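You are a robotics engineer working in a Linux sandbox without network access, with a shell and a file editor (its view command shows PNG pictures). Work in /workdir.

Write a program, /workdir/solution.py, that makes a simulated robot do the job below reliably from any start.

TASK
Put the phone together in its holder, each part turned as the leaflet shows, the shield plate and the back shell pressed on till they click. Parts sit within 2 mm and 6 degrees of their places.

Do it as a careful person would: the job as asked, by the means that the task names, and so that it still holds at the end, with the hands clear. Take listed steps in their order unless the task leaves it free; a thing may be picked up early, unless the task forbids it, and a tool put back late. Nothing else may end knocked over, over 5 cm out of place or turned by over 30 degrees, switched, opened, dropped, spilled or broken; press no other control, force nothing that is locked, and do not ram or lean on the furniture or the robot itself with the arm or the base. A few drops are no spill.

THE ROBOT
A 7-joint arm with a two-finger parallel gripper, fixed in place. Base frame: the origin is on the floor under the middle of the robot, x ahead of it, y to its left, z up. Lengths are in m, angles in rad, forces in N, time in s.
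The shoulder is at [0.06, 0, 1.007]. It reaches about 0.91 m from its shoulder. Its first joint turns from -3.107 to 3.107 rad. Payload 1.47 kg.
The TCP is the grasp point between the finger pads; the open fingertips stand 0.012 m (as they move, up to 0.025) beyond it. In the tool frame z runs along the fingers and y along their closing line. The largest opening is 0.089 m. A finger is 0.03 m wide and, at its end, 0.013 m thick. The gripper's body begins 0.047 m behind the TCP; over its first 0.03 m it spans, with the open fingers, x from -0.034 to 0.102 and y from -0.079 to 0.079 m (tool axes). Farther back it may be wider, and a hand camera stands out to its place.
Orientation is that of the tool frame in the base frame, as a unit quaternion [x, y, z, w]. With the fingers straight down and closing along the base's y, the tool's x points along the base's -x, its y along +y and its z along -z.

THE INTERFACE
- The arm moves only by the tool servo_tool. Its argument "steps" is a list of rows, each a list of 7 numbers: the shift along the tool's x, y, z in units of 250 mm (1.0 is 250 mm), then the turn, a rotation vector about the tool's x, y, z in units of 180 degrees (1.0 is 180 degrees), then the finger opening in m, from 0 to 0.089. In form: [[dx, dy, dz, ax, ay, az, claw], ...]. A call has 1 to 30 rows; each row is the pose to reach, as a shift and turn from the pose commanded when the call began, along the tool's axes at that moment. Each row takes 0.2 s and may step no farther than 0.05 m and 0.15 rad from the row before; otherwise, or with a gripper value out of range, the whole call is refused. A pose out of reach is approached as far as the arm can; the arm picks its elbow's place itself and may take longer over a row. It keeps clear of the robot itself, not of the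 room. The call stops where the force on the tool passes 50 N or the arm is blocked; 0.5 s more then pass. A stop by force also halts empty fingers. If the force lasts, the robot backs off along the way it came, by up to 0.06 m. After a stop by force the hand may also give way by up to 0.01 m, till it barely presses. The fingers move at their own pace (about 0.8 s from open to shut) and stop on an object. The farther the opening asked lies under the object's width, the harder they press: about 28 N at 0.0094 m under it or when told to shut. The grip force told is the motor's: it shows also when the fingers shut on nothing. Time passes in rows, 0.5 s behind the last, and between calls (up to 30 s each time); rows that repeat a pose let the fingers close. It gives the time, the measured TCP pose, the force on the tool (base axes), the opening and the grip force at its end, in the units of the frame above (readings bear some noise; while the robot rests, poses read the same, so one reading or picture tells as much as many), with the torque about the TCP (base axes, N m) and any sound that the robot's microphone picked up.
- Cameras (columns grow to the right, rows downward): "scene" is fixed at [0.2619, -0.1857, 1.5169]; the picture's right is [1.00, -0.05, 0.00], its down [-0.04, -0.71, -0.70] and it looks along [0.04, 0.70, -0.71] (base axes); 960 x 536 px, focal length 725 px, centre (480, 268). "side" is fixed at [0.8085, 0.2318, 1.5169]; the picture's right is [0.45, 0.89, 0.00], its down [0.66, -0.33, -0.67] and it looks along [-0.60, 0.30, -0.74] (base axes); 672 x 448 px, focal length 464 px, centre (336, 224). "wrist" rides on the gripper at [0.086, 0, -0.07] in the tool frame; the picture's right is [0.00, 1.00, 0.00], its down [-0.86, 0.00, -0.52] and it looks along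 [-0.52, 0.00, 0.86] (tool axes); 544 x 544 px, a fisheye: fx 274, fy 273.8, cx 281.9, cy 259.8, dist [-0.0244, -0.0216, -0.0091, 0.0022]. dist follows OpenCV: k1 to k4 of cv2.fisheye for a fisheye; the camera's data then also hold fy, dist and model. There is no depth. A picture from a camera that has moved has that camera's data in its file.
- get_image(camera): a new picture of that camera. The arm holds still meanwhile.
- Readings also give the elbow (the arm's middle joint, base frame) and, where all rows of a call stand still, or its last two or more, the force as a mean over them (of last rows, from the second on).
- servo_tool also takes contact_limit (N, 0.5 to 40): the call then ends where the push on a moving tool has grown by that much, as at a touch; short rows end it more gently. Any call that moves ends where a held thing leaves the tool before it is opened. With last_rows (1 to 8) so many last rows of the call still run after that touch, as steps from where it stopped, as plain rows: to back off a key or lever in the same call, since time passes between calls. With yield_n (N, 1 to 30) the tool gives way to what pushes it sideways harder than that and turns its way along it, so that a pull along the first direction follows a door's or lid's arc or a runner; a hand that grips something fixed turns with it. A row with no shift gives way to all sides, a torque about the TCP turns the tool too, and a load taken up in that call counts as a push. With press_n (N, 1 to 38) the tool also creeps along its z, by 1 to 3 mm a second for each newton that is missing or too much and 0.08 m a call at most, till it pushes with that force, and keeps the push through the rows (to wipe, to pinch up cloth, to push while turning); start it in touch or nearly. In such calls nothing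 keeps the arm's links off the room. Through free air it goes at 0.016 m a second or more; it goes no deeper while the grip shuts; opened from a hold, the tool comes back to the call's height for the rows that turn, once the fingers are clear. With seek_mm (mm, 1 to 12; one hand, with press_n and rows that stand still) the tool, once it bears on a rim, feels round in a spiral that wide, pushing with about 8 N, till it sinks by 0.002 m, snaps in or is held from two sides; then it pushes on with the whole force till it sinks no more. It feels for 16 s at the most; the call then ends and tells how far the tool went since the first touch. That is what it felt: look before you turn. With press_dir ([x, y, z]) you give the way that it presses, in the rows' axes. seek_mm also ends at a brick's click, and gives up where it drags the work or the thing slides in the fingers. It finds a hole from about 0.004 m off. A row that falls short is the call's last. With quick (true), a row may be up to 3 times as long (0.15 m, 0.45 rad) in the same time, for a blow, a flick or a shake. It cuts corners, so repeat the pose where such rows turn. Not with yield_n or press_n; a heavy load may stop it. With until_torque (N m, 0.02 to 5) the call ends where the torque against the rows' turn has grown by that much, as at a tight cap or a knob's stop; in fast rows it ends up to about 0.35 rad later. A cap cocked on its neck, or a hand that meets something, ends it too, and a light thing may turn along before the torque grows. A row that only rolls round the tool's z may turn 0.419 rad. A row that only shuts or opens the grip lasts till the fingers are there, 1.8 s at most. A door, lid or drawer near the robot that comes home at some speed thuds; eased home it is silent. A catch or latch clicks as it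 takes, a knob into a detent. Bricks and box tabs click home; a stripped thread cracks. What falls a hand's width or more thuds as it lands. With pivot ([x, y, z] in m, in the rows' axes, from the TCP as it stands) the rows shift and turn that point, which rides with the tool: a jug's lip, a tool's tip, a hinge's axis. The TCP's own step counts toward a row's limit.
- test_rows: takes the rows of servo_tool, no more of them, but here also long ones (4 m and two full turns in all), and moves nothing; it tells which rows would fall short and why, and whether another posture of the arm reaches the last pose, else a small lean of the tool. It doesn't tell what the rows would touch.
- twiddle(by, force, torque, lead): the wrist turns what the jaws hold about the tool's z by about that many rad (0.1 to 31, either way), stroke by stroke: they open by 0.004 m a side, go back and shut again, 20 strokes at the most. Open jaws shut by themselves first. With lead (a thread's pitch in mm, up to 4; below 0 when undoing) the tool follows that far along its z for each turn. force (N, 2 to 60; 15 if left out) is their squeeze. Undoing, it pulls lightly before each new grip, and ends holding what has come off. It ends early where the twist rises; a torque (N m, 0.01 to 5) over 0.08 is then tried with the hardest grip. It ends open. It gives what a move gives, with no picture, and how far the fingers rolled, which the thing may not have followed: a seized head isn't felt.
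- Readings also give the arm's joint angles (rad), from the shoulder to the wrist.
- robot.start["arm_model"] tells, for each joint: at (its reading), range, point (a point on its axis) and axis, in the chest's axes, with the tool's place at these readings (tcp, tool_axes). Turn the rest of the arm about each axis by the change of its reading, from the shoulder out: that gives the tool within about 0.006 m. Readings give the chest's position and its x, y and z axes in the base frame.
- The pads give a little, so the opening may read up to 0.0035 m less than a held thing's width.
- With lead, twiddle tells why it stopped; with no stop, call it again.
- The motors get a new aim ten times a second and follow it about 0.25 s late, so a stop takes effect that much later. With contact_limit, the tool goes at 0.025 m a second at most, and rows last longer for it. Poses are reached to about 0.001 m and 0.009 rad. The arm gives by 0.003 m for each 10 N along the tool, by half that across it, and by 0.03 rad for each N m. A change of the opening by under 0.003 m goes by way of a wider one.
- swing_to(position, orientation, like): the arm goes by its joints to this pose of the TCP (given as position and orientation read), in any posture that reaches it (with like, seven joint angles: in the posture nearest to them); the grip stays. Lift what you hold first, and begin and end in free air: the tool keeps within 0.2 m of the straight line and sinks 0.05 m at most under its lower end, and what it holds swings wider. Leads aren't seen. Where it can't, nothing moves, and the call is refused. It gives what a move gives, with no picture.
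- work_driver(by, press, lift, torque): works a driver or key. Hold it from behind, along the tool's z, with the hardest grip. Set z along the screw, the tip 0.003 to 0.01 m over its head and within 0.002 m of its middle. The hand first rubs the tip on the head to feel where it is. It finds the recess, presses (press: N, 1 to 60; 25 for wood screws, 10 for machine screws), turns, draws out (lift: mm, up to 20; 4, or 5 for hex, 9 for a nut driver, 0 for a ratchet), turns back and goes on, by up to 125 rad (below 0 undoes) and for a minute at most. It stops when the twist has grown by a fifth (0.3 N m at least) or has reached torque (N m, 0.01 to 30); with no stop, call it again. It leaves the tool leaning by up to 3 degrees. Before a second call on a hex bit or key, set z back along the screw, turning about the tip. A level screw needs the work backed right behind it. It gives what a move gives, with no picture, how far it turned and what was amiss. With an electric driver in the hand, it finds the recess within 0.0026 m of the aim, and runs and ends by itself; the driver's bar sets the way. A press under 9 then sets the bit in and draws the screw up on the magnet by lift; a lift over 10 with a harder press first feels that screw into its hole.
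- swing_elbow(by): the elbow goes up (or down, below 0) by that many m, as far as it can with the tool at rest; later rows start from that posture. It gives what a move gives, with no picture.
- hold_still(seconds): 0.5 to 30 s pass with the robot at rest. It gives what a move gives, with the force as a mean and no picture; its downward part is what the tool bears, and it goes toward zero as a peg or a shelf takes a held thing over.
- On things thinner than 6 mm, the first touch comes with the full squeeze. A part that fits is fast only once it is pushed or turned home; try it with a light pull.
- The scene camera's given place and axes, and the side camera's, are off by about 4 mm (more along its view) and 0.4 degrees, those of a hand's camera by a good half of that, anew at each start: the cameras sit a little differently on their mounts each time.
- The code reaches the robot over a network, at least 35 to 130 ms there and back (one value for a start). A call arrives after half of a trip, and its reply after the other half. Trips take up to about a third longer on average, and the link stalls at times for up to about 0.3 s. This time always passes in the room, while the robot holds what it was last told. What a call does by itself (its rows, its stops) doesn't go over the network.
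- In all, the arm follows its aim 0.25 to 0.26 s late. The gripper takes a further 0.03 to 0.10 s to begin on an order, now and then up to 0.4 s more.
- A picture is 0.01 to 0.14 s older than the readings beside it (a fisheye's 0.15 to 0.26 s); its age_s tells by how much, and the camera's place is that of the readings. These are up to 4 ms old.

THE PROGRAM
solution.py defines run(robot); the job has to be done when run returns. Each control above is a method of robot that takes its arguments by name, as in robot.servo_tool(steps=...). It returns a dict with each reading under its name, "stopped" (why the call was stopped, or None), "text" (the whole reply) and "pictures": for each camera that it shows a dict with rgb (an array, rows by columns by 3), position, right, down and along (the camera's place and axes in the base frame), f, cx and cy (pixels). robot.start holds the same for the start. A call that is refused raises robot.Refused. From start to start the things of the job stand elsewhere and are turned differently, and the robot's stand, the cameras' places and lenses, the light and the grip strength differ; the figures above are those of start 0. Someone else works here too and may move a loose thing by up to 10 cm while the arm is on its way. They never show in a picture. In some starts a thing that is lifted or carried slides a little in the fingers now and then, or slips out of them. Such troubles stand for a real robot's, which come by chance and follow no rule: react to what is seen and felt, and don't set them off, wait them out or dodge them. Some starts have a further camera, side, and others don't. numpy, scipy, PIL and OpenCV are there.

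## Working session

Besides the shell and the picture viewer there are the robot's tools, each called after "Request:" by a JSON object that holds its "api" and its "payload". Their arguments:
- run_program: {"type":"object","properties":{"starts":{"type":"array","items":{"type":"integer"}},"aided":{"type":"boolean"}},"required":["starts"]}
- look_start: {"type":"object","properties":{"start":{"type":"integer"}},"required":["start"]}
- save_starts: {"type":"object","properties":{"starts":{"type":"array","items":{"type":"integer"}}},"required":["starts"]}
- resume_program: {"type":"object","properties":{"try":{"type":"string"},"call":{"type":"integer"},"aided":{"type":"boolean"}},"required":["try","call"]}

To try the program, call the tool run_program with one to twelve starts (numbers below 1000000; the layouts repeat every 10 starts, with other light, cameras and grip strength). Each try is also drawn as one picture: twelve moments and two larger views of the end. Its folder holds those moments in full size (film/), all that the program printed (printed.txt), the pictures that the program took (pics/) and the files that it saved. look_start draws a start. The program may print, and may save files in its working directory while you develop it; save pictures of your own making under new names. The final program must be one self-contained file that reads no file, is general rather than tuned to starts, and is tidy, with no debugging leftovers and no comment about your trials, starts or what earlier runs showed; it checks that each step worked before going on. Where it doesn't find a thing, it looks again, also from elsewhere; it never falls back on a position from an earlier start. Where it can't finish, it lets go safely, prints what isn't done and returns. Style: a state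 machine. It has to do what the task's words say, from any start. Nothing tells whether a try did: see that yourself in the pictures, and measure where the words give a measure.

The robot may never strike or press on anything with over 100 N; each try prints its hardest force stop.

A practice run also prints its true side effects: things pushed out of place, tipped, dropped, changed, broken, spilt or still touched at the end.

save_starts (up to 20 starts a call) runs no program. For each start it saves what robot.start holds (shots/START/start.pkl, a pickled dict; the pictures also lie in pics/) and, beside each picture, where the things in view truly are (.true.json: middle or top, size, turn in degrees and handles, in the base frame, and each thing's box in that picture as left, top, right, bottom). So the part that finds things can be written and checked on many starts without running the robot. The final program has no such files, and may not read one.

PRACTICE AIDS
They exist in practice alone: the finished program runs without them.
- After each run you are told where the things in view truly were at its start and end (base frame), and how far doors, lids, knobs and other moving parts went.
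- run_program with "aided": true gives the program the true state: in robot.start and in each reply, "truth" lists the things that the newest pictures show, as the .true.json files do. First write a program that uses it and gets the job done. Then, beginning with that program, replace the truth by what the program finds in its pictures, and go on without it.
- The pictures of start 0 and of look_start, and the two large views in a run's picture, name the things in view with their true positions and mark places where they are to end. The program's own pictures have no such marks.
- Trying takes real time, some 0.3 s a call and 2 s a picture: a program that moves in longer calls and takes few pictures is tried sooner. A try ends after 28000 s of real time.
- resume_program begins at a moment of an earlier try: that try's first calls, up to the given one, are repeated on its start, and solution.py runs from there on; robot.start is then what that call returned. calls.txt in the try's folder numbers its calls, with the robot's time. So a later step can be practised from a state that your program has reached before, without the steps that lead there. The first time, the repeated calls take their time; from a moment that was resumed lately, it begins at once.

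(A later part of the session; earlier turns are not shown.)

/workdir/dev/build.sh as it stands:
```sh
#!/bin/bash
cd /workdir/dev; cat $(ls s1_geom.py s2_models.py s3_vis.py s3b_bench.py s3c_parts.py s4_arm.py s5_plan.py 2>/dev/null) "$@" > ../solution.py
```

```bash
cd /workdir/dev; cat s4_arm.py s5_plan.py s7_dev.py
```

```text
# ---------------------------------------------------------------------------- the arm

def pointing_down(position, facing, tilt=0.0, roll=0.0):
    """Tool pose with the camera's side toward `facing`; a tilt above 0 raises the camera, a roll one finger."""
    return pose(position) @ turn("z", facing) @ turn("x", 180 + roll) @ turn("y", tilt)


def facing_of(tool):
    return np.degrees(np.arctan2(tool[1, 1], tool[0, 1])) + 90


def tilt_of(tool):
    return np.degrees(np.arctan2(tool[2, 0], -tool[2, 2]))


def roll_of(tool):
    return -np.degrees(np.arcsin(np.clip(tool[2, 1], -1, 1)))


def bearing(position):
    """Direction of a point as the shoulder sees it."""
    return np.degrees(np.arctan2(position[1], position[0] - SHOULDER[0]))


def in_reach(tool):
    """Whether the arm takes this pose with both its elbow and its wrist still bent."""
    x, y, _ = apply(inverse(tool), SHOULDER)
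    wrist = apply(tool, WRIST_ASIDE * unit([x, y, 0]) - WRIST_BEHIND * UP) - SHOULDER
    stretch = np.linalg.norm(wrist)
    if not 150 < stretch < UPPER_ARM + FOREARM - 17:
        return False
    bend = np.arccos((stretch ** 2 + FOREARM ** 2 - UPPER_ARM ** 2) / (2 * stretch * FOREARM))
    dip = bend - np.arcsin(wrist[2] / stretch)
    tool_dip = np.arctan2(-tool[2, 2], tool[:3, 2] @ unit(wrist * [1, 1, 0]))
    return np.degrees(tool_dip - dip) > FOREARM_KINK + 4


def swivel(tool):
    """How far the wrist is turned from facing straight away from the robot."""
    return wrap(facing_of(tool) - bearing(tool[:3, 3]))


def viewpoint(target, facing, ahead, height, tilt=0.0):
    """Tool pose that puts the camera above a target and ahead of it, looking back at it."""
    camera = apply(pose(target) @ turn("z", facing), [ahead, 0, height])
    return pointing_down(camera, facing, tilt) @ pose(-HAND_CAMERA[:3, 3])


class Hand:
    """The arm and its gripper. `aim` is the pose last commanded and `claw` the opening."""

    def __init__(self, robot):
        self.robot = robot
        self.reading = robot.start
        self.aim = self.pose
        self.claw = WIDE_OPEN
        self.mount, self.gain = np.eye(4), 1.0
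        self.sounds = []

    @property
    def pose(self):
        return pose(1000 * np.asarray(self.reading["position"]),
                    Rotation.from_quat(self.reading["orientation"]).as_rotvec())

    @property
    def opening(self):
        return 1000 * self.reading["grip_width"]

    @property
    def force(self):
        return np.asarray(self.reading["contact_force"], float)

    def _listen(self, reply):
        """Notes each catch that takes as True, and each one that lets go as False."""
        self.sounds += [sound != "pop" for sound in re.findall("snap|click|pop", str(reply.get("heard")))]

    def send(self, path, **options):
        """Runs through the poses; returns whether it got to the end."""
        for first in range(0, len(path), 20):
            rows = path[first:first + 20]
            steps = [twist(inverse(self.aim) @ row) / np.repeat([250, np.pi], 3) for row in rows]
            self.reading = self.robot.servo_tool(
                steps=[[*map(float, step), self.claw / 1000] for step in steps], **options)
            self._listen(self.reading)
            if self.reading["stopped"] or "out of reach" in self.reading["text"]:
                self.aim = self.pose
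                return False
            self.aim = rows[-1]
        return True

    def path(self, *goals, step=30.0):
        """Poses along straight lines; the wrist turns the way that keeps it within its range."""
        def state(tool):
            return np.array([*tool[:3, 3], swivel(tool), tilt_of(tool), roll_of(tool)])

        rows, start = [], state(self.aim)
        for goal in map(state, goals):
            change = goal - start
            swing = change[3] + wrap(bearing(goal) - bearing(start))
            count = int(max(np.linalg.norm(change[:3]) / step, np.linalg.norm([swing, *change[4:]]) / 6.0)) + 1
            for *position, turned, tilt, roll in np.linspace(start, goal, count + 1)[1:]:
                rows.append(pointing_down(position, turned + bearing(position), tilt, roll))
            start = goal
        return rows

    def move(self, *goals, step=30.0, rest=0, **options):
        rows = self.path(*goals, step=step)
        return self.send(rows + rows[-1:] * rest, **options)

    def travel(self, goal, height, **options):
        """Goes up, across with the TCP at least at that height, and down to the goal."""
        over = [shift(z=max(height - tool[2, 3], 0)) @ tool for tool in (self.aim, goal)]
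        if over[0][2, 3] > self.aim[2, 3] + 1 and not self.move(over[0], step=12):
            return False
        awkward = not all(map(in_reach, self.path(over[1])))
        upright = [pointing_down(tool[:3, 3], facing_of(tool)) for tool in over if awkward]
        return self.move(*upright, over[1], over[1], goal, **options)

    def approach(self, goal, limit, **options):
        """Moves unless it meets something. It goes on after a stop that leaves no push behind."""
        return (self.move(goal, contact_limit=limit, **options)
                or np.linalg.norm(self.force) < 2 and self.move(goal, contact_limit=limit, **options))

    def settle(self, goal, across=0.2, up=0.3, tries=30):
        """The joints move in small jumps: aims anew till the reading is close to the goal."""
        for k in range(tries):
            error = twist(inverse(self.pose) @ goal)
            slack = 1 + max(0, k - 12) / 12
            if (np.abs(error) < slack * np.array([across, across, up, 0.008, 0.008, across / 60])).all():
                return True
            push = self.force @ self.pose[:3, :3]
            error = np.clip(error, *np.outer([-1, 1], np.repeat([4, 0.05], 3)))
            error[:3] = np.where((np.abs(push) > 2.5) & (push * error[:3] < 0), 0.3 * np.sign(push), error[:3])
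            wobble = 0.002 * np.array([np.sin(2.4 * k), np.cos(1.7 * k), 0])
            if not self.send([self.aim @ pose(0.7 * error[:3], 0.5 * error[3:] + wobble)]):
                return False
        return False

    def push(self, direction, force, reach):
        """Creeps along a direction till it pushes with that force; returns whether it came to that."""
        for _ in range(int(reach)):
            lacking = force + self.force @ direction
            stride = 2.0 if 6 < lacking < force - 3 else 1.0
            if not self.send([pose(stride * direction) @ self.aim]) or -self.force @ direction >= force:
                return True
        return False

    def rub(self, force, *offsets):
        """Slides through level offsets from here, or stands still, while it presses down with that force."""
        goals = [pose(offset) @ self.aim for offset in offsets or [(0, 0, 0)]]
        done = self.move(*goals, step=0.7, rest=5, press_n=force)
        self.aim = shift(z=self.pose[2, 3] - SPRING * self.force[2] - self.aim[2, 3]) @ self.aim
        return done

    def grip(self, claw, rest=1):
        self.claw = float(np.clip(claw, 0, WIDE_OPEN))
        return self.send([self.aim] * rest)

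    def holds(self, width):
        return self.reading["grasp_force"] > 3 and abs(self.opening - width) < 3

    def look(self):
        reply = self.robot.get_image(camera="wrist")
        self._listen(reply)
        return View(reply["pictures"]["wrist"], self.mount, self.opening, self.gain)


# ---------------------------------------------------------------------------- planning grips

FINGER_HALF, FINGER_THICK = 15.0, 13.0
FULL_DEPTH, CORNER_DEPTH, LEAST_DEPTH = 7.5, 1.7, 1.4
LOWEST_TILT, HIGHEST_TILT = -30.0, 70.0
SIM_AHEAD = 22.0
# How far the fingertips reach below the small, thick parts, which would tumble if they fell far.
STOUT = {MOTOR: 2.0, CAMERA: 3.0}
PALM = np.array(np.meshgrid(np.linspace(-36, 104, 11), np.linspace(-81, 81, 11), [-43])).reshape(3, -1).T
WRIST = np.array([apply(turn("z", angle), [48, 0, z]) for angle in range(90, 271, 20) for z in (-62, -85, -110, -140)])


@dataclasses.dataclass
class Grip:
    """A way to take a part and where to put it. `held` is the part's pose in the tool's axes."""
    tool: np.ndarray
    held: np.ndarray
    width: float
    opening: float
    depth: float
    cost: float
    firm: bool = False
    target: np.ndarray = None


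@functools.cache
def hand_points(shut, opened):
    """Points on the hand, in the tool's axes, as the fingers go from one opening to the other."""
    across = np.linspace(shut / 2, opened / 2 + FINGER_THICK, 9)
    x, y, z = np.meshgrid(np.linspace(-FINGER_HALF, FINGER_HALF, 13), [*across, *-across], [0, -5, -12, -24])
    outside = (z == 0) | (np.abs(x) == FINGER_HALF) | (np.abs(y) == across[-1])
    return np.vstack([np.column_stack([x[outside], y[outside], z[outside] + tip_reach(shut)]), PALM, WRIST])


def clearance(ground, points, margin=1.0):
    return (points[..., 2] - ground.at(points, margin)).min(-1)


def roomy(bench, tool):
    """Whether the wrist can take this pose, with the hand over the mat or just beyond it."""
    slant = abs(tilt_of(tool)) + abs(roll_of(tool))
    spread = np.abs(apply(inverse(bench.mat) @ tool, PALM)[:, :2]).max(0)
    return (abs(swivel(tool)) <= (MOST_SWIVEL if slant < 36 else 100) and tilt_of(tool) > LOWEST_TILT - 1
            and in_reach(tool) and (spread < np.divide(MAT_SIZE, 2) + (90, 40)).all())


def squared(bench, name, placed):
    """The ways to name a part's axes: a round part has several, with its y level."""
    if name != MOTOR:
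        return [placed]
    if is_level(placed):
        return [turned_to(placed, heading(bench.frame) + spin) for spin in (0, 30, 60)]
    return [placed @ turn("z", np.degrees(np.arctan2(placed[2, 1], placed[2, 0])))]


def grip_cost(tool, width, depth, gap):
    return (6 * max(0, 2.4 - depth) + 0.6 * max(0, FULL_DEPTH + 0.8 - depth) + 2 / gap + 0.02 * width
            + 0.015 * abs(tilt_of(tool)) + (swivel(tool) / 170) ** 4)


def corner_grips(bench, name, placed):
    """Ways to pinch a part that lies flat with the fingers' corners, which hold a thin edge best."""
    shape = SHAPES[name]
    middle = apply(placed, shape.middle)
    ground = Relief(bench, middle, 150, name)
    under = np.array([*middle[:2], ground.at(middle)])
    outline = draw_flat(shape, pose(-shape.middle), 70, 0.25)[0] > 0
    tilts = (-20, 20) if lean(placed) < 1 else (LOWEST_TILT,) if is_level(placed) else ()
    for quarter, tilt, gap in itertools.product((1, 3) if name == SIM else range(4), tilts, (3.5, 1.5)):
        width = 0.25 * outline.take(len(outline) // 2, 1 - quarter % 2).sum()
        tool = (pointing_down(under, heading(placed) + 90 * quarter, tilt)
                @ shift(FINGER_HALF * np.sign(tilt), 0, -tip_reach(width)))
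        if (width < WIDE_OPEN - 10 and roomy(bench, tool)
                and clearance(ground, apply(tool, hand_points(width, width + 2 * gap))) > -0.3):
            yield Grip(tool, inverse(tool) @ placed, width, width + 2 * gap, CORNER_DEPTH,
                       grip_cost(tool, width, CORNER_DEPTH, gap) + 1)


def grips(bench, name, placed, quarters=range(4), offsets=None):
    """All the ways to close the fingers on two sides of a part, each as deep as there is room."""
    shape = SHAPES[name]
    middle = apply(placed, shape.middle)
    ground = Relief(bench, middle, 150, name)
    stand = min(bench.stands.values(), key=lambda top: np.linalg.norm(top[:3, 3] - middle))[:3, 3]
    on_stand = is_level(placed) and abs(bottom(name, placed) - stand[2]) < 1
    underhang = STOUT.get(name, FULL_DEPTH)
    for (rank, part), quarter in itertools.product(enumerate(squared(bench, name, placed)), quarters):
        square = part @ turn("z", 90 * quarter) @ turn("x", 180)
        width, length = shape.size[1 - quarter % 2], shape.size[quarter % 2]
        reach = FINGER_HALF + length / 2 - 3
        aheads = np.arange(-(reach // 2), reach // 2 + 1) * 2.0 if offsets is None else np.array(offsets)
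        aheads = aheads[np.abs(aheads) < 30]
        for tilt in [0] if lean(placed) < 1 else np.arange(LOWEST_TILT, 41, 5 if lean(placed) < 120 else 15):
            tool = pointing_down(middle, facing_of(square), tilt, roll_of(square))
            if width > WIDE_OPEN - 10 or abs(roll_of(square)) > 30 or not roomy(bench, tool):
                continue
            edges = apply(inverse(tool) @ part, skin(shape)[0] + shape.middle)
            sides = [edges[sign * edges[:, 1] > width / 2 - (0.3 if name == MOTOR else 4)] for sign in (-1, 1)]
            for aside, gap in itertools.product({0.0, on_stand * (stand - middle) @ tool[:3, 1]}, (3.5, 1.5)):
                opening = width + 2 * (abs(aside) + gap)
                if opening > WIDE_OPEN:
                    continue
                advances = np.arange(-6, shape.size[2] / 2 + underhang + 0.1, 0.5) - tip_reach(width)
                shifts = np.stack(np.broadcast_arrays(-aheads[:, None], aside, advances), -1)
                points = apply(tool, hand_points(width, round(opening, 1)))
                room = clearance(ground, points + (shifts @ tool[:3, :3].T)[:, :, None])
                for ahead, ways, rooms in zip(aheads, shifts, room):
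                    last = np.argmax(np.append(rooms, -1) < 0) - 1
                    way = ways[last] + min(rooms[last], 0.5) * UP
                    pinched = [side[(np.abs(side[:, 0] + ahead) < FINGER_HALF)
                                    & (side[:, 2] - way[2] < tip_reach(width))] for side in sides]
                    if last < 0 or min(map(len, pinched)) < 3:
                        continue
                    depth = tip_reach(width) + way[2] - max(side[:, 2].min() for side in pinched)
                    cover = min(np.ptp(side[:, 0]) for side in pinched)
                    cost = (grip_cost(tool, width, depth, gap) + 0.4 * max(0, 8 - cover) + 0.06 * abs(ahead)
                            + 0.3 * max(0, abs(ahead) - 10) + 0.15 * abs(aside) + 0.4 * (rank > 0))
                    if depth >= LEAST_DEPTH:
                        held = inverse(tool @ pose(way * [1, 0, 1])) @ part
                        firm = depth > min(FULL_DEPTH, shape.size[2] + underhang) - 1
                        yield Grip(tool @ pose(way), held, width, opening, depth, cost, firm)


def release_tool(name, grip, target):
    """The tool pose that has the held part's middle at a target's, with the part as square as the wrist allows."""
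    square, middle = target @ inverse(grip.held), SHAPES[name].middle
    tool = pointing_down([0, 0, 0], facing_of(square), np.clip(tilt_of(square), LOWEST_TILT, HIGHEST_TILT))
    return pose(apply(target, middle) - apply(tool @ grip.held, middle)) @ tool


def release_pose(ground, name, grip, target, gap=0.5):
    """That pose, raised or lowered till the hand or the part is just clear of the ground."""
    tool = release_tool(name, grip, target)
    part = apply(tool @ grip.held, skin(SHAPES[name])[0] + SHAPES[name].middle)
    room = min(clearance(ground, apply(tool, hand_points(grip.width, grip.width + 6))), clearance(ground, part, 0))
    return shift(z=gap - room) @ tool


def best_grip(bench, name, ways, targets, most_lean, most_drop):
    """The cheapest of these grips that also brings the part down on one of the targets, which differ only in turn."""
    floor = bottom(name, targets[0])
    ground = Relief(bench, targets[0][:3, 3], 180, name)
    best, least = None, np.inf
    for way in itertools.takewhile(lambda way: way.cost < least, sorted(ways, key=lambda way: way.cost)):
        tool = release_tool(name, way, targets[0])
        askew = lean(inverse(targets[0]) @ tool @ way.held)
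        underhang = bottom(name, tool @ way.held) - apply(tool, hand_points(way.width, way.width))[:, 2].min()
        if askew > most_lean or bench.level + underhang - floor > most_drop:
            continue
        for target in targets:
            tool = release_pose(ground, name, way, target)
            drop = bottom(name, tool @ way.held) - floor
            cost = (way.cost + 0.4 * min(drop, most_drop - 5) + 0.1 * askew + 0.01 * abs(tilt_of(tool))
                    + (swivel(tool) / 170) ** 4)
            if cost < least and drop <= most_drop and roomy(bench, tool):
                best, least = dataclasses.replace(way, target=target), cost
    return best


def seat_grips(bench, name, placed):
    """Grips that suit the seat; the sim carrier is held by its head, nose first."""
    return grips(bench, name, placed, [1], [SIM_AHEAD]) if name == SIM else grips(bench, name, placed)


def free_stands(bench, name):
    """Poses on free stands, the part's own first, in which the fingers can reach well down its sides."""
    own = bench.stands[name]
    for stand in sorted(bench.stands.values(), key=lambda top: np.linalg.norm(top - own)):
        for placed in (stand, stand @ turn("z", 90)):
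            outline = apply(placed, skin(SHAPES[name])[0] + SHAPES[name].middle) * [1, 1, 0] + stand[2, 3] * UP
            if (clearance(Relief(bench, stand[:3, 3], 80, name), outline, 3) > -0.3
                    and any(way.firm for way in seat_grips(bench, name, placed))):
                yield placed


def free_spots(bench, name, near):
    """Level places on a tray or the mat, as far as need be from any edge or thing; the closer ones first."""
    ground = Relief(bench, near, 220, name, 2.0)
    points = ground.points
    even = (ground.at(points, 2) - ground.at(points, -2) < 0.2) & (ground.heights < bench.level + 3)
    even &= bench.on_mat(points, 30)
    room = 2.0 * cv2.distanceTransform(np.pad(even, 1).astype(np.uint8), cv2.DIST_L2, 5)[1:-1, 1:-1]
    worth = np.minimum(room, SHAPES[name].size.max() / 2 + 22) - 0.06 * np.linalg.norm(points - near, axis=-1)
    for _ in range(6):
        spot = points.reshape(-1, 3)[np.argmax(worth)]
        worth[np.linalg.norm(points - spot, axis=-1) < 45] = -np.inf
        yield pose(spot) @ turn("z", heading(bench.frame))


def plan_grip(bench, name, failed=()):
    """The next move with a part: to its seat if it can be held well, else to a stand, else toward lying on its back."""
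    def untried(ways):
        return [way for way in ways if all(np.abs(way.tool - tool)[:3, :3].max() > 0.15 for tool in failed)]

    def all_round(spot):
        return [spot @ turn("z", angle) for angle in range(0, 360, 15)]

    def choices():
        placed, seat = bench.parts[name], [bench.seat(name)]
        near = name != SIM and bench.in_frame(placed)
        direct = untried(seat_grips(bench, name, placed)) if lean(placed) < (30 if near else 1) else []
        yield [way for way in direct if near or way.firm], seat, 3, 20
        ways = untried([*grips(bench, name, placed), *corner_grips(bench, name, placed)])
        for stand in free_stands(bench, name) if ways and lean(placed) < 60 else []:
            yield ways, [stand], 3, 6
        yield direct, seat, 3, 20
        spots = list(free_spots(bench, name, placed[:3, 3]))
        if name in STOUT:
            for spot in spots:
                yield ways, all_round(spot), 100, 7
            if lean(placed) > 120 and bottom(name, placed) < bench.level + STAND_HEIGHT - 1:
                for stand in free_stands(bench, name):
                    yield ways, [half_turned(name, stand, axis) for axis in "xy"], 3, 6
        for spot in spots:
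            yield ways, all_round(spot), 88, 30

    return next(filter(None, (best_grip(bench, name, *choice) for choice in choices())), None)


def drag_ways(bench, name):
    """Short level ways to drag a part along, first those that end farthest from anything in its way."""
    shape, placed = SHAPES[name], bench.parts[name]
    middle = apply(placed, shape.middle)
    ground = Relief(bench, middle, 120, name, 2.0)
    walls = ground.points[ground.heights > apply(placed, shape.corners)[:, 2].min() + 2]

    def worth(way):
        room = np.linalg.norm((walls - middle - way)[:, :2], axis=1).min(initial=shape.size.max() / 2 + 22)
        return room - 0.05 * np.linalg.norm(middle + way - bench.seat(name)[:3, 3])

    ways = [apply(turn("z", angle), [length, 0, 0]) for angle in range(0, 360, 30) for length in (8, 16)]
    return sorted(ways, key=worth, reverse=True)[:10]


def touch_pose(bench, name, way, along=0.0):
    """Where the shut fingers rest on the part alone and can take it along that way; None if nowhere."""
    shape = SHAPES[name]
    middle = apply(bench.parts[name], shape.middle + [along, 0, 0])
    ground = Relief(bench, middle, 150, name)
    points = apply(bench.parts[name], skin(shape)[0] + shape.middle)
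    grid = np.array([(x, y, 0.0) for x in range(-26, 27, 2) for y in range(-26, 27, 2)])
    best, most = None, -0.8
    for quarter in range(4):
        tool = pointing_down(middle, heading(bench.frame) + 90 * quarter)
        local = apply(inverse(tool), points)[None] - grid[:, None]
        under = (np.abs(local[..., :2]) < (FINGER_HALF - 2, FINGER_THICK - 2)).all(-1)
        shifts = grid @ tool[:3, :3].T
        shifts[:, 2] = np.where(under, points[:, 2], 0).max(1) + tip_reach(0) - middle[2]
        hand = apply(tool, hand_points(0, 0))[None] + shifts[:, None]
        room = np.min([clearance(ground, hand + share * way * [1, 1, 0], 2) for share in np.linspace(0, 1, 5)], 0)
        worth = np.minimum(room, 1.5) - 0.02 * np.linalg.norm(grid, axis=1) - 0.1 * (swivel(tool) / 170) ** 2
        if worth.max() > most and roomy(bench, tool):
            best, most = pose(shifts[np.argmax(worth)]) @ tool, worth.max()
    return best




# ---- DEV ONLY
import pickle,time,traceback
np.set_printoptions(precision=2,suppress=True,linewidth=170)
WF=pose((283,467,0))@turn('z',-45)
def wp(T): p=apply(inverse(WF),T[:3,3]); return f'({p[0]:.1f},{p[1]:.1f},{p[2]-700:.1f}|{wrap(heading(T)+45):.0f}/{lean(T):.0f})'
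def rel(A,B): return twist(inverse(A)@B)*[1,1,1,57.3,57.3,57.3]
LOG=open('log.txt','w'); _print=print; CALLS=[0]; PICS=[0]
def log(*a): _print(*a,file=LOG,flush=True)
def print(*a): log('>>',*a)
_fit,_locate,_plan,_seated=fit,locate,plan_grip,seated; DEPTH=[0]
def fit(bench,name,guess,views,spread=None,coarse=True):
    r=_fit(bench,name,guess,views,spread,coarse)
    if not DEPTH[0]: log('    fit',len(views),wp(r[0]),f'q{r[1]:.2f}',rel(guess,r[0]))
    return r
def locate(bench,name,*a,**k):
    DEPTH[0]+=1; r=_locate(bench,name,*a,**k); DEPTH[0]-=1; log('    locate',name,r if r is None else wp(r)); return r
def plan_grip(bench,name,*a):
    g=_plan(bench,name,*a)
    log('    plan',g and f'f{wrap(facing_of(g.tool)+45):.0f} t{tilt_of(g.tool):.0f} r{roll_of(g.tool):.0f} a{apply(g.held,SHAPES[name].middle)[0]:.0f} d{g.depth:.1f} o{g.opening-g.width:.0f} > {wp(g.target)}'); return g
def seated(bench,name):
    r=_seated(bench,name)
    if bench.in_frame(bench.parts[name]): log('    SEAT',name,r,np.array(seat_error(bench,name)),rel(bench.seat(name),bench.parts[name]))
    return r
Hand.tip_height=property(lambda h:h.pose[2,3]-tip_reach(h.opening))
_send,_look,_grip,_settle,_push=Hand.send,Hand.look,Hand.grip,Hand.settle,Hand.push
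def send(h,path,**o):
    r=_send(h,path,**o)
    if not r: log('    STOP',h.reading['stopped'] or [l[:200] for l in h.reading['text'].split('\n') if 'reach' in l],wp(h.pose),h.force,np.array(h.reading['joint angles']))
    elif np.abs(h.force).max()>12: log('    FORCE',h.force,wp(h.pose))
    return r
_listen=Hand._listen
def listen(h,reply):
    _listen(h,reply)
    if reply.get('heard'): TRACE.append('*'+str(reply['heard']).replace('snap','S').replace('pop','P')); log('    heard',reply.get('heard'),round(h.tip_height,1),h.force)
Hand._listen=listen
def look(h):
    v=_look(h); PICS[0]+=1; pickle.dump((v.data,v.mount,h.opening,h.gain,h.pose),open(f'v{PICS[0]:03d}.pkl','wb')); return v
def grip(h,claw,rest=1):
    r=_grip(h,claw,rest); log(f'    grip {claw:.1f} -> {h.opening:.1f} {h.reading["grasp_force"]}N tip {h.tip_height:.1f}',h.force); return r
def settle(h,goal,*a):
    t=h.reading['clock']; r=_settle(h,goal,*a); log('    settle',r,rel(goal,h.pose),h.force,f'{h.reading["clock"]-t:.0f}s'); return r
def push(h,*a):
    r=_push(h,*a); log('    push',r,wp(h.pose),round(h.tip_height,1),h.force); return r
_rub=Hand.rub
def rub(h,*a):
    r=_rub(h,*a); log('    rub',a[0],r,wp(h.pose),round(h.tip_height,1),h.force); return r
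Hand.rub=rub
Hand.send,Hand.look,Hand.grip,Hand.settle,Hand.push=send,look,grip,settle,push
class Counting:
    def __init__(s,r): s.r=r; s.start=r.start; s.Refused=r.Refused
    def __getattr__(s,k):
        CALLS[0]+=1; return getattr(s.r,k)
def snapshot(A,state):
    d={k:v for k,v in A.__dict__.items() if k not in('hand','wide_views','bench','grip') and not callable(v)}
    d['bench']=A.bench and {k:({z:t[1] for z,t in v.items()} if k=='trays' else v) for k,v in A.bench.__dict__.items()}
    d['grip']=A.grip and dict(A.grip.__dict__); d['hand']={k:v for k,v in A.hand.__dict__.items() if k not in('robot','reading')}; d['state']=state
    pickle.dump(d,open(f's{CALLS[0]:04d}_{state}.pkl','wb'))
def restore(A,path):
    d=pickle.load(open(path,'rb')); b,g,h,state=[d.pop(k) for k in('bench','grip','hand','state')]; A.__dict__.update(d); A.hand.__dict__.update(h)
    if b: A.bench=Bench.__new__(Bench); A.bench.__dict__.update(b); A.bench.trays={z:(tray_shape(z,TRAYS[z].values()),t) for z,t in b['trays'].items()}
    A.grip=g and Grip(**g); return getattr(A,state)
TRACE=[]
def traced(A,k):
    f=getattr(Assembly,k)
    def g():
        log(f'{k} {A.name} call {CALLS[0]} pic {PICS[0]+1} t{A.hand.reading["clock"]:.0f}'); snapshot(A,k)
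        if k=='next_part': TRACE.append('|'+str(A.name)[:3]+':')
        elif k!='part_done': TRACE.append({'inspect':'i','pick':'p','set_down':'s','lay_in':'l','nudge':'n'}.get(k,'<'+k+'>'))
        return f(A)
    g.__name__=k; return g
RESUME=None
def run(robot):
    robot=Counting(robot)
    if RESUME: robot.start=dict(robot.start,pictures={c:robot.r.get_image(camera=c)['pictures'][c] for c in('scene','wrist')})
    A=Assembly(robot)
    for k in STATES: setattr(A,k,traced(A,k))
    if RESUME: A.find_bench=restore(A,RESUME)
    if 'hook' in globals(): hook(A)
    try: A.run()
    except Exception: _print(traceback.format_exc()[-700:]); log(traceback.format_exc())
    _print(''.join(TRACE),'LEFT' if A.left else 'OK',A.left[:1],f'cpu {time.process_time():.0f}')
STATES=[k for k in 'find_bench calibrate survey next_part inspect search pick back_off lost set_down lay_in press insert push_home part_done finish nudge shove review recover'.split() if hasattr(Assembly,k)]
```

```bash
cd /workdir/dev; export OMP_NUM_THREADS=1; cat s3_vis.py; ./build.sh s6_main.py s7_dev.py; python -c "import ast;ast.parse(open('/workdir/solution.py').read())"
```

```text
# ---------------------------------------------------------------------------- pictures

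def blur(image, sigma):
    return cv2.GaussianBlur(image, (0, 0), sigma).reshape(image.shape)


def hues(rgb):
    """Log brightness, and log red and log blue against green."""
    logs = np.log(np.maximum(rgb, 0) + 20.0)
    return np.stack([logs.mean(-1), logs[..., 0] - logs[..., 1], logs[..., 2] - logs[..., 1]], -1)


class View:
    """A picture and the pose of its camera. The hand camera's mount error is kept in `mount`."""

    def __init__(self, picture, mount=None, opening=None, gain=1.0):
        self.data = picture
        self.rgb = np.asarray(picture["rgb"], np.float32) * np.float32(gain)
        axes = np.column_stack([picture[k] for k in ("right", "down", "along")])
        self.told = pose(1000 * np.asarray(picture["position"]), Rotation.from_matrix(axes).as_rotvec())
        self.mount = np.eye(4) if mount is None else mount
        self.clear = np.ones(self.rgb.shape[:2], np.float32)
        if opening is not None:
            self._mask_hand(opening)

    @property
    def camera(self):
        return self.told @ self.mount

    def pixels(self, points):
        """Where points, given in the camera's axes, lie in the picture."""
        data = self.data
        x, y, z = np.moveaxis(points, -1, 0)
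        if data.get("model") == "fisheye":
            radius = np.hypot(x, y) + 1e-9
            angle = np.minimum(np.arctan2(radius, z), 1.4)
            scale = angle * np.polyval([*data["dist"][::-1], 1.0], angle ** 2) / radius
        else:
            scale = 1 / np.maximum(z, 1e-3)
        return np.stack([data["cx"] + data["f"] * scale * x,
                         data["cy"] + data.get("fy", data["f"]) * scale * y], -1).astype(np.float32)

    def sample(self, points, smooth=0.0):
        """Colours at a grid of points in the camera's axes, and whether they can be seen."""
        where = self.pixels(points)
        rgb = blur(self.rgb, smooth) if smooth > 0.3 else self.rgb
        return (cv2.remap(rgb, where, None, cv2.INTER_CUBIC, borderMode=cv2.BORDER_REPLICATE),
                (cv2.remap(self.clear, where, None, cv2.INTER_LINEAR) > 0.99) & (points[..., 2] > 0))

    def _mask_hand(self, opening):
        rows, columns = np.indices(self.clear.shape)
        rows, columns = (rows - self.data["cy"]) / self.data["f"], (columns - self.data["cx"]) / self.data["f"]
        self.clear[(np.hypot(rows, columns) > LENS_CIRCLE) | (rows > PALM_EDGE)] = 0
        from_tool = inverse(HAND_CAMERA @ self.mount)
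        for low, high in hand_silhouette(opening):
            grid = np.array(np.meshgrid(*np.linspace(low, high, 5).T)).reshape(3, -1).T
            hull = cv2.convexHull(self.pixels(apply(from_tool, grid)))
            cv2.fillConvexPoly(self.clear, np.round(hull).astype(np.int32), 0)


class Window:
    """A piece of a view as a pinhole camera aimed at a thing would see it."""

    FINE = 3

    def __init__(self, view, shape, placed, margin, step=1.0):
        seen = inverse(view.camera) @ placed
        corners = apply(seen, shape.corners)
        z = unit(sum(map(unit, corners)))
        y = unit(np.cross(z, seen[:3, 0] + 0.09 * seen[:3, 1]))
        self.view, self.aim = view, np.eye(4)
        self.aim[:3, :3] = np.column_stack([np.cross(y, z), y, z])
        self.focal = view.data["f"] / step
        corners = corners @ self.aim[:3, :3]
        flat = self.focal * np.clip(corners[:, :2] / np.maximum(corners[:, 2:], 5.0), -1.3, 1.3)
        self.pitch = max(corners[:, 2].mean(), 5.0) / self.focal
        border = margin / self.pitch + 3
        self.centre = np.ceil(border - flat.min(0))
        self.size = np.ceil(flat.max(0) + border + self.centre).astype(int)
        x, y = np.meshgrid(*[(np.arange(n) - c) / self.focal for n, c in zip(self.size, self.centre)])
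        self.rays = np.stack([x, y, np.ones_like(x)], -1).astype(np.float32)
        self.rgb, self.clear = view.sample(self.rays @ self.aim[:3, :3].T, 0.45 * (step - 1))

    @property
    def camera(self):
        return self.view.camera @ self.aim

    def draw(self, shape, placed, fine=FINE):
        return rasterise(shape, inverse(self.camera) @ placed, self.focal * fine,
                         (self.centre + 0.5) * fine - 0.5, self.size * fine)

    def hide(self, shape, placed, others):
        """Leaves out the pixels where other things stand in front of the shape."""
        own = cv2.dilate(self.draw(shape, placed, 1)[1], np.ones((5, 5), np.uint8))
        for other, where in others:
            near = self.draw(other, where, 1)[1]
            front = (own > 0) & (near > own * 1.004)
            self.clear &= cv2.dilate(front.astype(np.uint8), np.ones((3, 3), np.uint8)) == 0


class Match:
    """How a shape at a pose compares with a window; each face's colour is taken from the picture."""

    def __init__(self, window, shape, placed):
        width, height = window.size
        fine, count = window.FINE, len(shape.patches) + 1
        patch, near = window.draw(shape, placed)
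        seen = np.flatnonzero(np.bincount(patch.ravel(), minlength=count) + (np.arange(count) == 0))
        number = np.zeros(count, np.int64)
        number[seen] = np.arange(len(seen))
        cell = np.arange(width * height).reshape(height, width).repeat(fine, 0).repeat(fine, 1)
        cover = np.bincount((cell * len(seen) + number[patch]).ravel(), minlength=width * height * len(seen))
        cover = blur(cover.reshape(height, width, -1).astype(np.float32) / fine ** 2, 0.9)
        image = blur(window.rgb, 0.55)
        clear = cv2.erode(window.clear.astype(np.uint8), np.ones((3, 3), np.uint8)) > 0

        behind = (clear & (cover[..., 0] > 0.97)).astype(np.float32)[..., None]
        backdrop = ((blur(image * behind, 2.0) + 1e-4 * image) / (blur(behind, 2.0) + 1e-4))
        own = clear & (cover[..., 0] < 0.9)
        shares = cover[own][:, 1:]
        rest = (image - backdrop * cover[..., :1])[own]
        usual = np.array([COLOURS.get(shape.patches[k - 1][0], COLOURS["black"])[0] for k in seen[1:]], float)
        usual = usual.reshape(-1, 3)
        colours = np.linalg.solve(shares.T @ shares + 0.3 * np.eye(len(usual)), shares.T @ rest + 0.3 * usual)
        colours = np.clip(colours, 0, 290).astype(np.float32)
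        area = shares.sum(0) * [shape.patches[k - 1][1] == "top" for k in seen[1:]] + 1e-6
        found, wanted = (hues(c) - (area / area.sum()) @ hues(c) for c in (colours, usual))
        if ("brass", "top") in shape.patches:  # It mirrors light and dark alike, so only its hue tells.
            wanted[:, 0] = 0
        self.pattern = (area @ (found * wanted).sum(1) + 0.3) / (area @ (wanted ** 2).sum(1) + 0.3)
        drawn = cover[..., 1:] @ colours + backdrop * cover[..., :1]

        near = cv2.dilate(near, np.ones((fine, fine), np.uint8))[fine // 2::fine, fine // 2::fine]
        near = cv2.dilate(np.ascontiguousarray(near), np.ones((5, 5), np.uint8))
        used = clear & (near > 0)
        mask = used.astype(np.float32)[..., None]
        norm = blur(mask, 2.5) + 1e-4

        def detail(values):
            return (values - blur(values * mask, 2.5) / norm) * mask

        slopes = []
        for order in ((1, 0), (0, 1)):
            moving = cv2.Sobel(drawn, -1, *order, ksize=1) - cv2.Sobel(backdrop, -1, *order, ksize=1) * cover[..., :1]
            slopes.append(detail(moving / 2)[used])
        error, total = detail(image - drawn), detail(image)
        weight = 1 / (1 + blur((error ** 2).sum(-1), 1.0)[used] / 500)
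        point = window.rays[used] / near[used, None]
        x, y, _ = window.rays[used].T
        one, zero = np.ones_like(x), np.zeros_like(x)
        flows = [np.column_stack(d) * (window.focal * near[used, None]) for d in ((one, zero, -x), (zero, one, -y))]
        flows = [np.hstack([f, np.cross(point, f)]) for f in flows]
        jacobian = -sum(s[:, :, None] * f[:, None, :] for s, f in zip(slopes, flows)).reshape(-1, 6)
        jacobian = jacobian @ adjoint(inverse(window.camera) @ placed)
        weighted = jacobian.T * np.repeat(weight, 3) / 2000
        self.information = weighted @ jacobian
        self.gradient = weighted @ error[used].ravel()
        self.detail, self.unexplained = (np.sqrt((v[used] ** 2).sum(-1) + 25).astype(float) - 5 for v in (total, error))
        self.detail, self.unexplained = (v.sum() * window.pitch ** 2 for v in (self.detail, self.unexplained))
        self.visible = own.sum() / max((cover[..., 0] < 0.9).sum(), 1)


def refine(shape, placed, views, steps=(2.5, 1.0), prior=None, others=(), rounds=8):
    """Moves a pose till the shape matches the views; returns it with the last matches.

    `prior` is a pose and the spread (mm, rad; in its own axes) that is allowed around it.
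    """
    matches = []
    for step in steps:
        windows = [Window(view, shape, placed, 2.0 * step + 1, step) for view in views]
        for window in windows:
            if others:
                window.hide(shape, placed, others)
        for _ in range(rounds):
            matches = [Match(window, shape, placed) for window in windows]
            damping = np.diag([0.3] * 3 + [30.0] * 3)
            information = sum(m.information for m in matches) + damping
            gradient = sum(m.gradient for m in matches)
            if prior is not None:
                stiffness = 1 / np.square(prior[1])
                information = information + np.diag(stiffness)
                gradient = gradient + stiffness * twist(inverse(placed) @ prior[0])
            change = 1.3 * np.linalg.solve(information, gradient)
            travel = np.abs(apply(pose(change[:3], change[3:]), shape.corners) - shape.corners).max()
            change *= min(1.0, 1.2 * step / max(travel, 1e-6))
            placed = placed @ pose(change[:3], change[3:])
            if travel < 0.04 * step ** 2:
                break
    return placed, matches


def misfit(matches):
    """The share of the pictures' detail that the drawn shape leaves unexplained; the worst may be glare."""
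    shares = sorted((m.unexplained + 1) / (m.detail + 1e-3) + max(0.0, 0.5 - m.pattern) + (m.visible < 0.15)
                    for m in matches)
    return float(np.mean(shares[:max(1, len(shares) - 1)]))


def calibrate(shape, placed, views, steps=(7.0, 4.0, 2.0, 1.0), rounds=6):
    """Finds a level thing's pose and the hand camera's mount error from views all round it."""
    mount = views[0].mount
    for step in steps:
        windows = [Window(view, shape, placed, 2.0 * step + 2, step) for view in views]
        for _ in range(rounds):
            stiffness = 1 / np.square([50, 50, 50, 1e-4, 1e-4, 1, 3, 3, 3, 0.006, 0.006, 0.006])
            information = np.diag(stiffness)
            gradient = -stiffness * np.concatenate([np.zeros(6), twist(mount)])
            matches = [Match(window, shape, placed) for window in windows]
            for view, match in zip(views, matches):
                chain = np.hstack([np.eye(6), -adjoint(inverse(placed) @ view.camera)])
                information += chain.T @ match.information @ chain
                gradient += chain.T @ match.gradient
            change = 1.2 * np.linalg.solve(information, gradient)
            placed, mount = placed @ pose(change[:3], change[3:6]), mount @ pose(change[6:9], change[9:])
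            for view in views:
                view.mount = mount
            if np.abs(change[[0, 1, 2, 6, 7, 8]]).max() < 0.03 * step:
                break
    return placed, mount, matches
```

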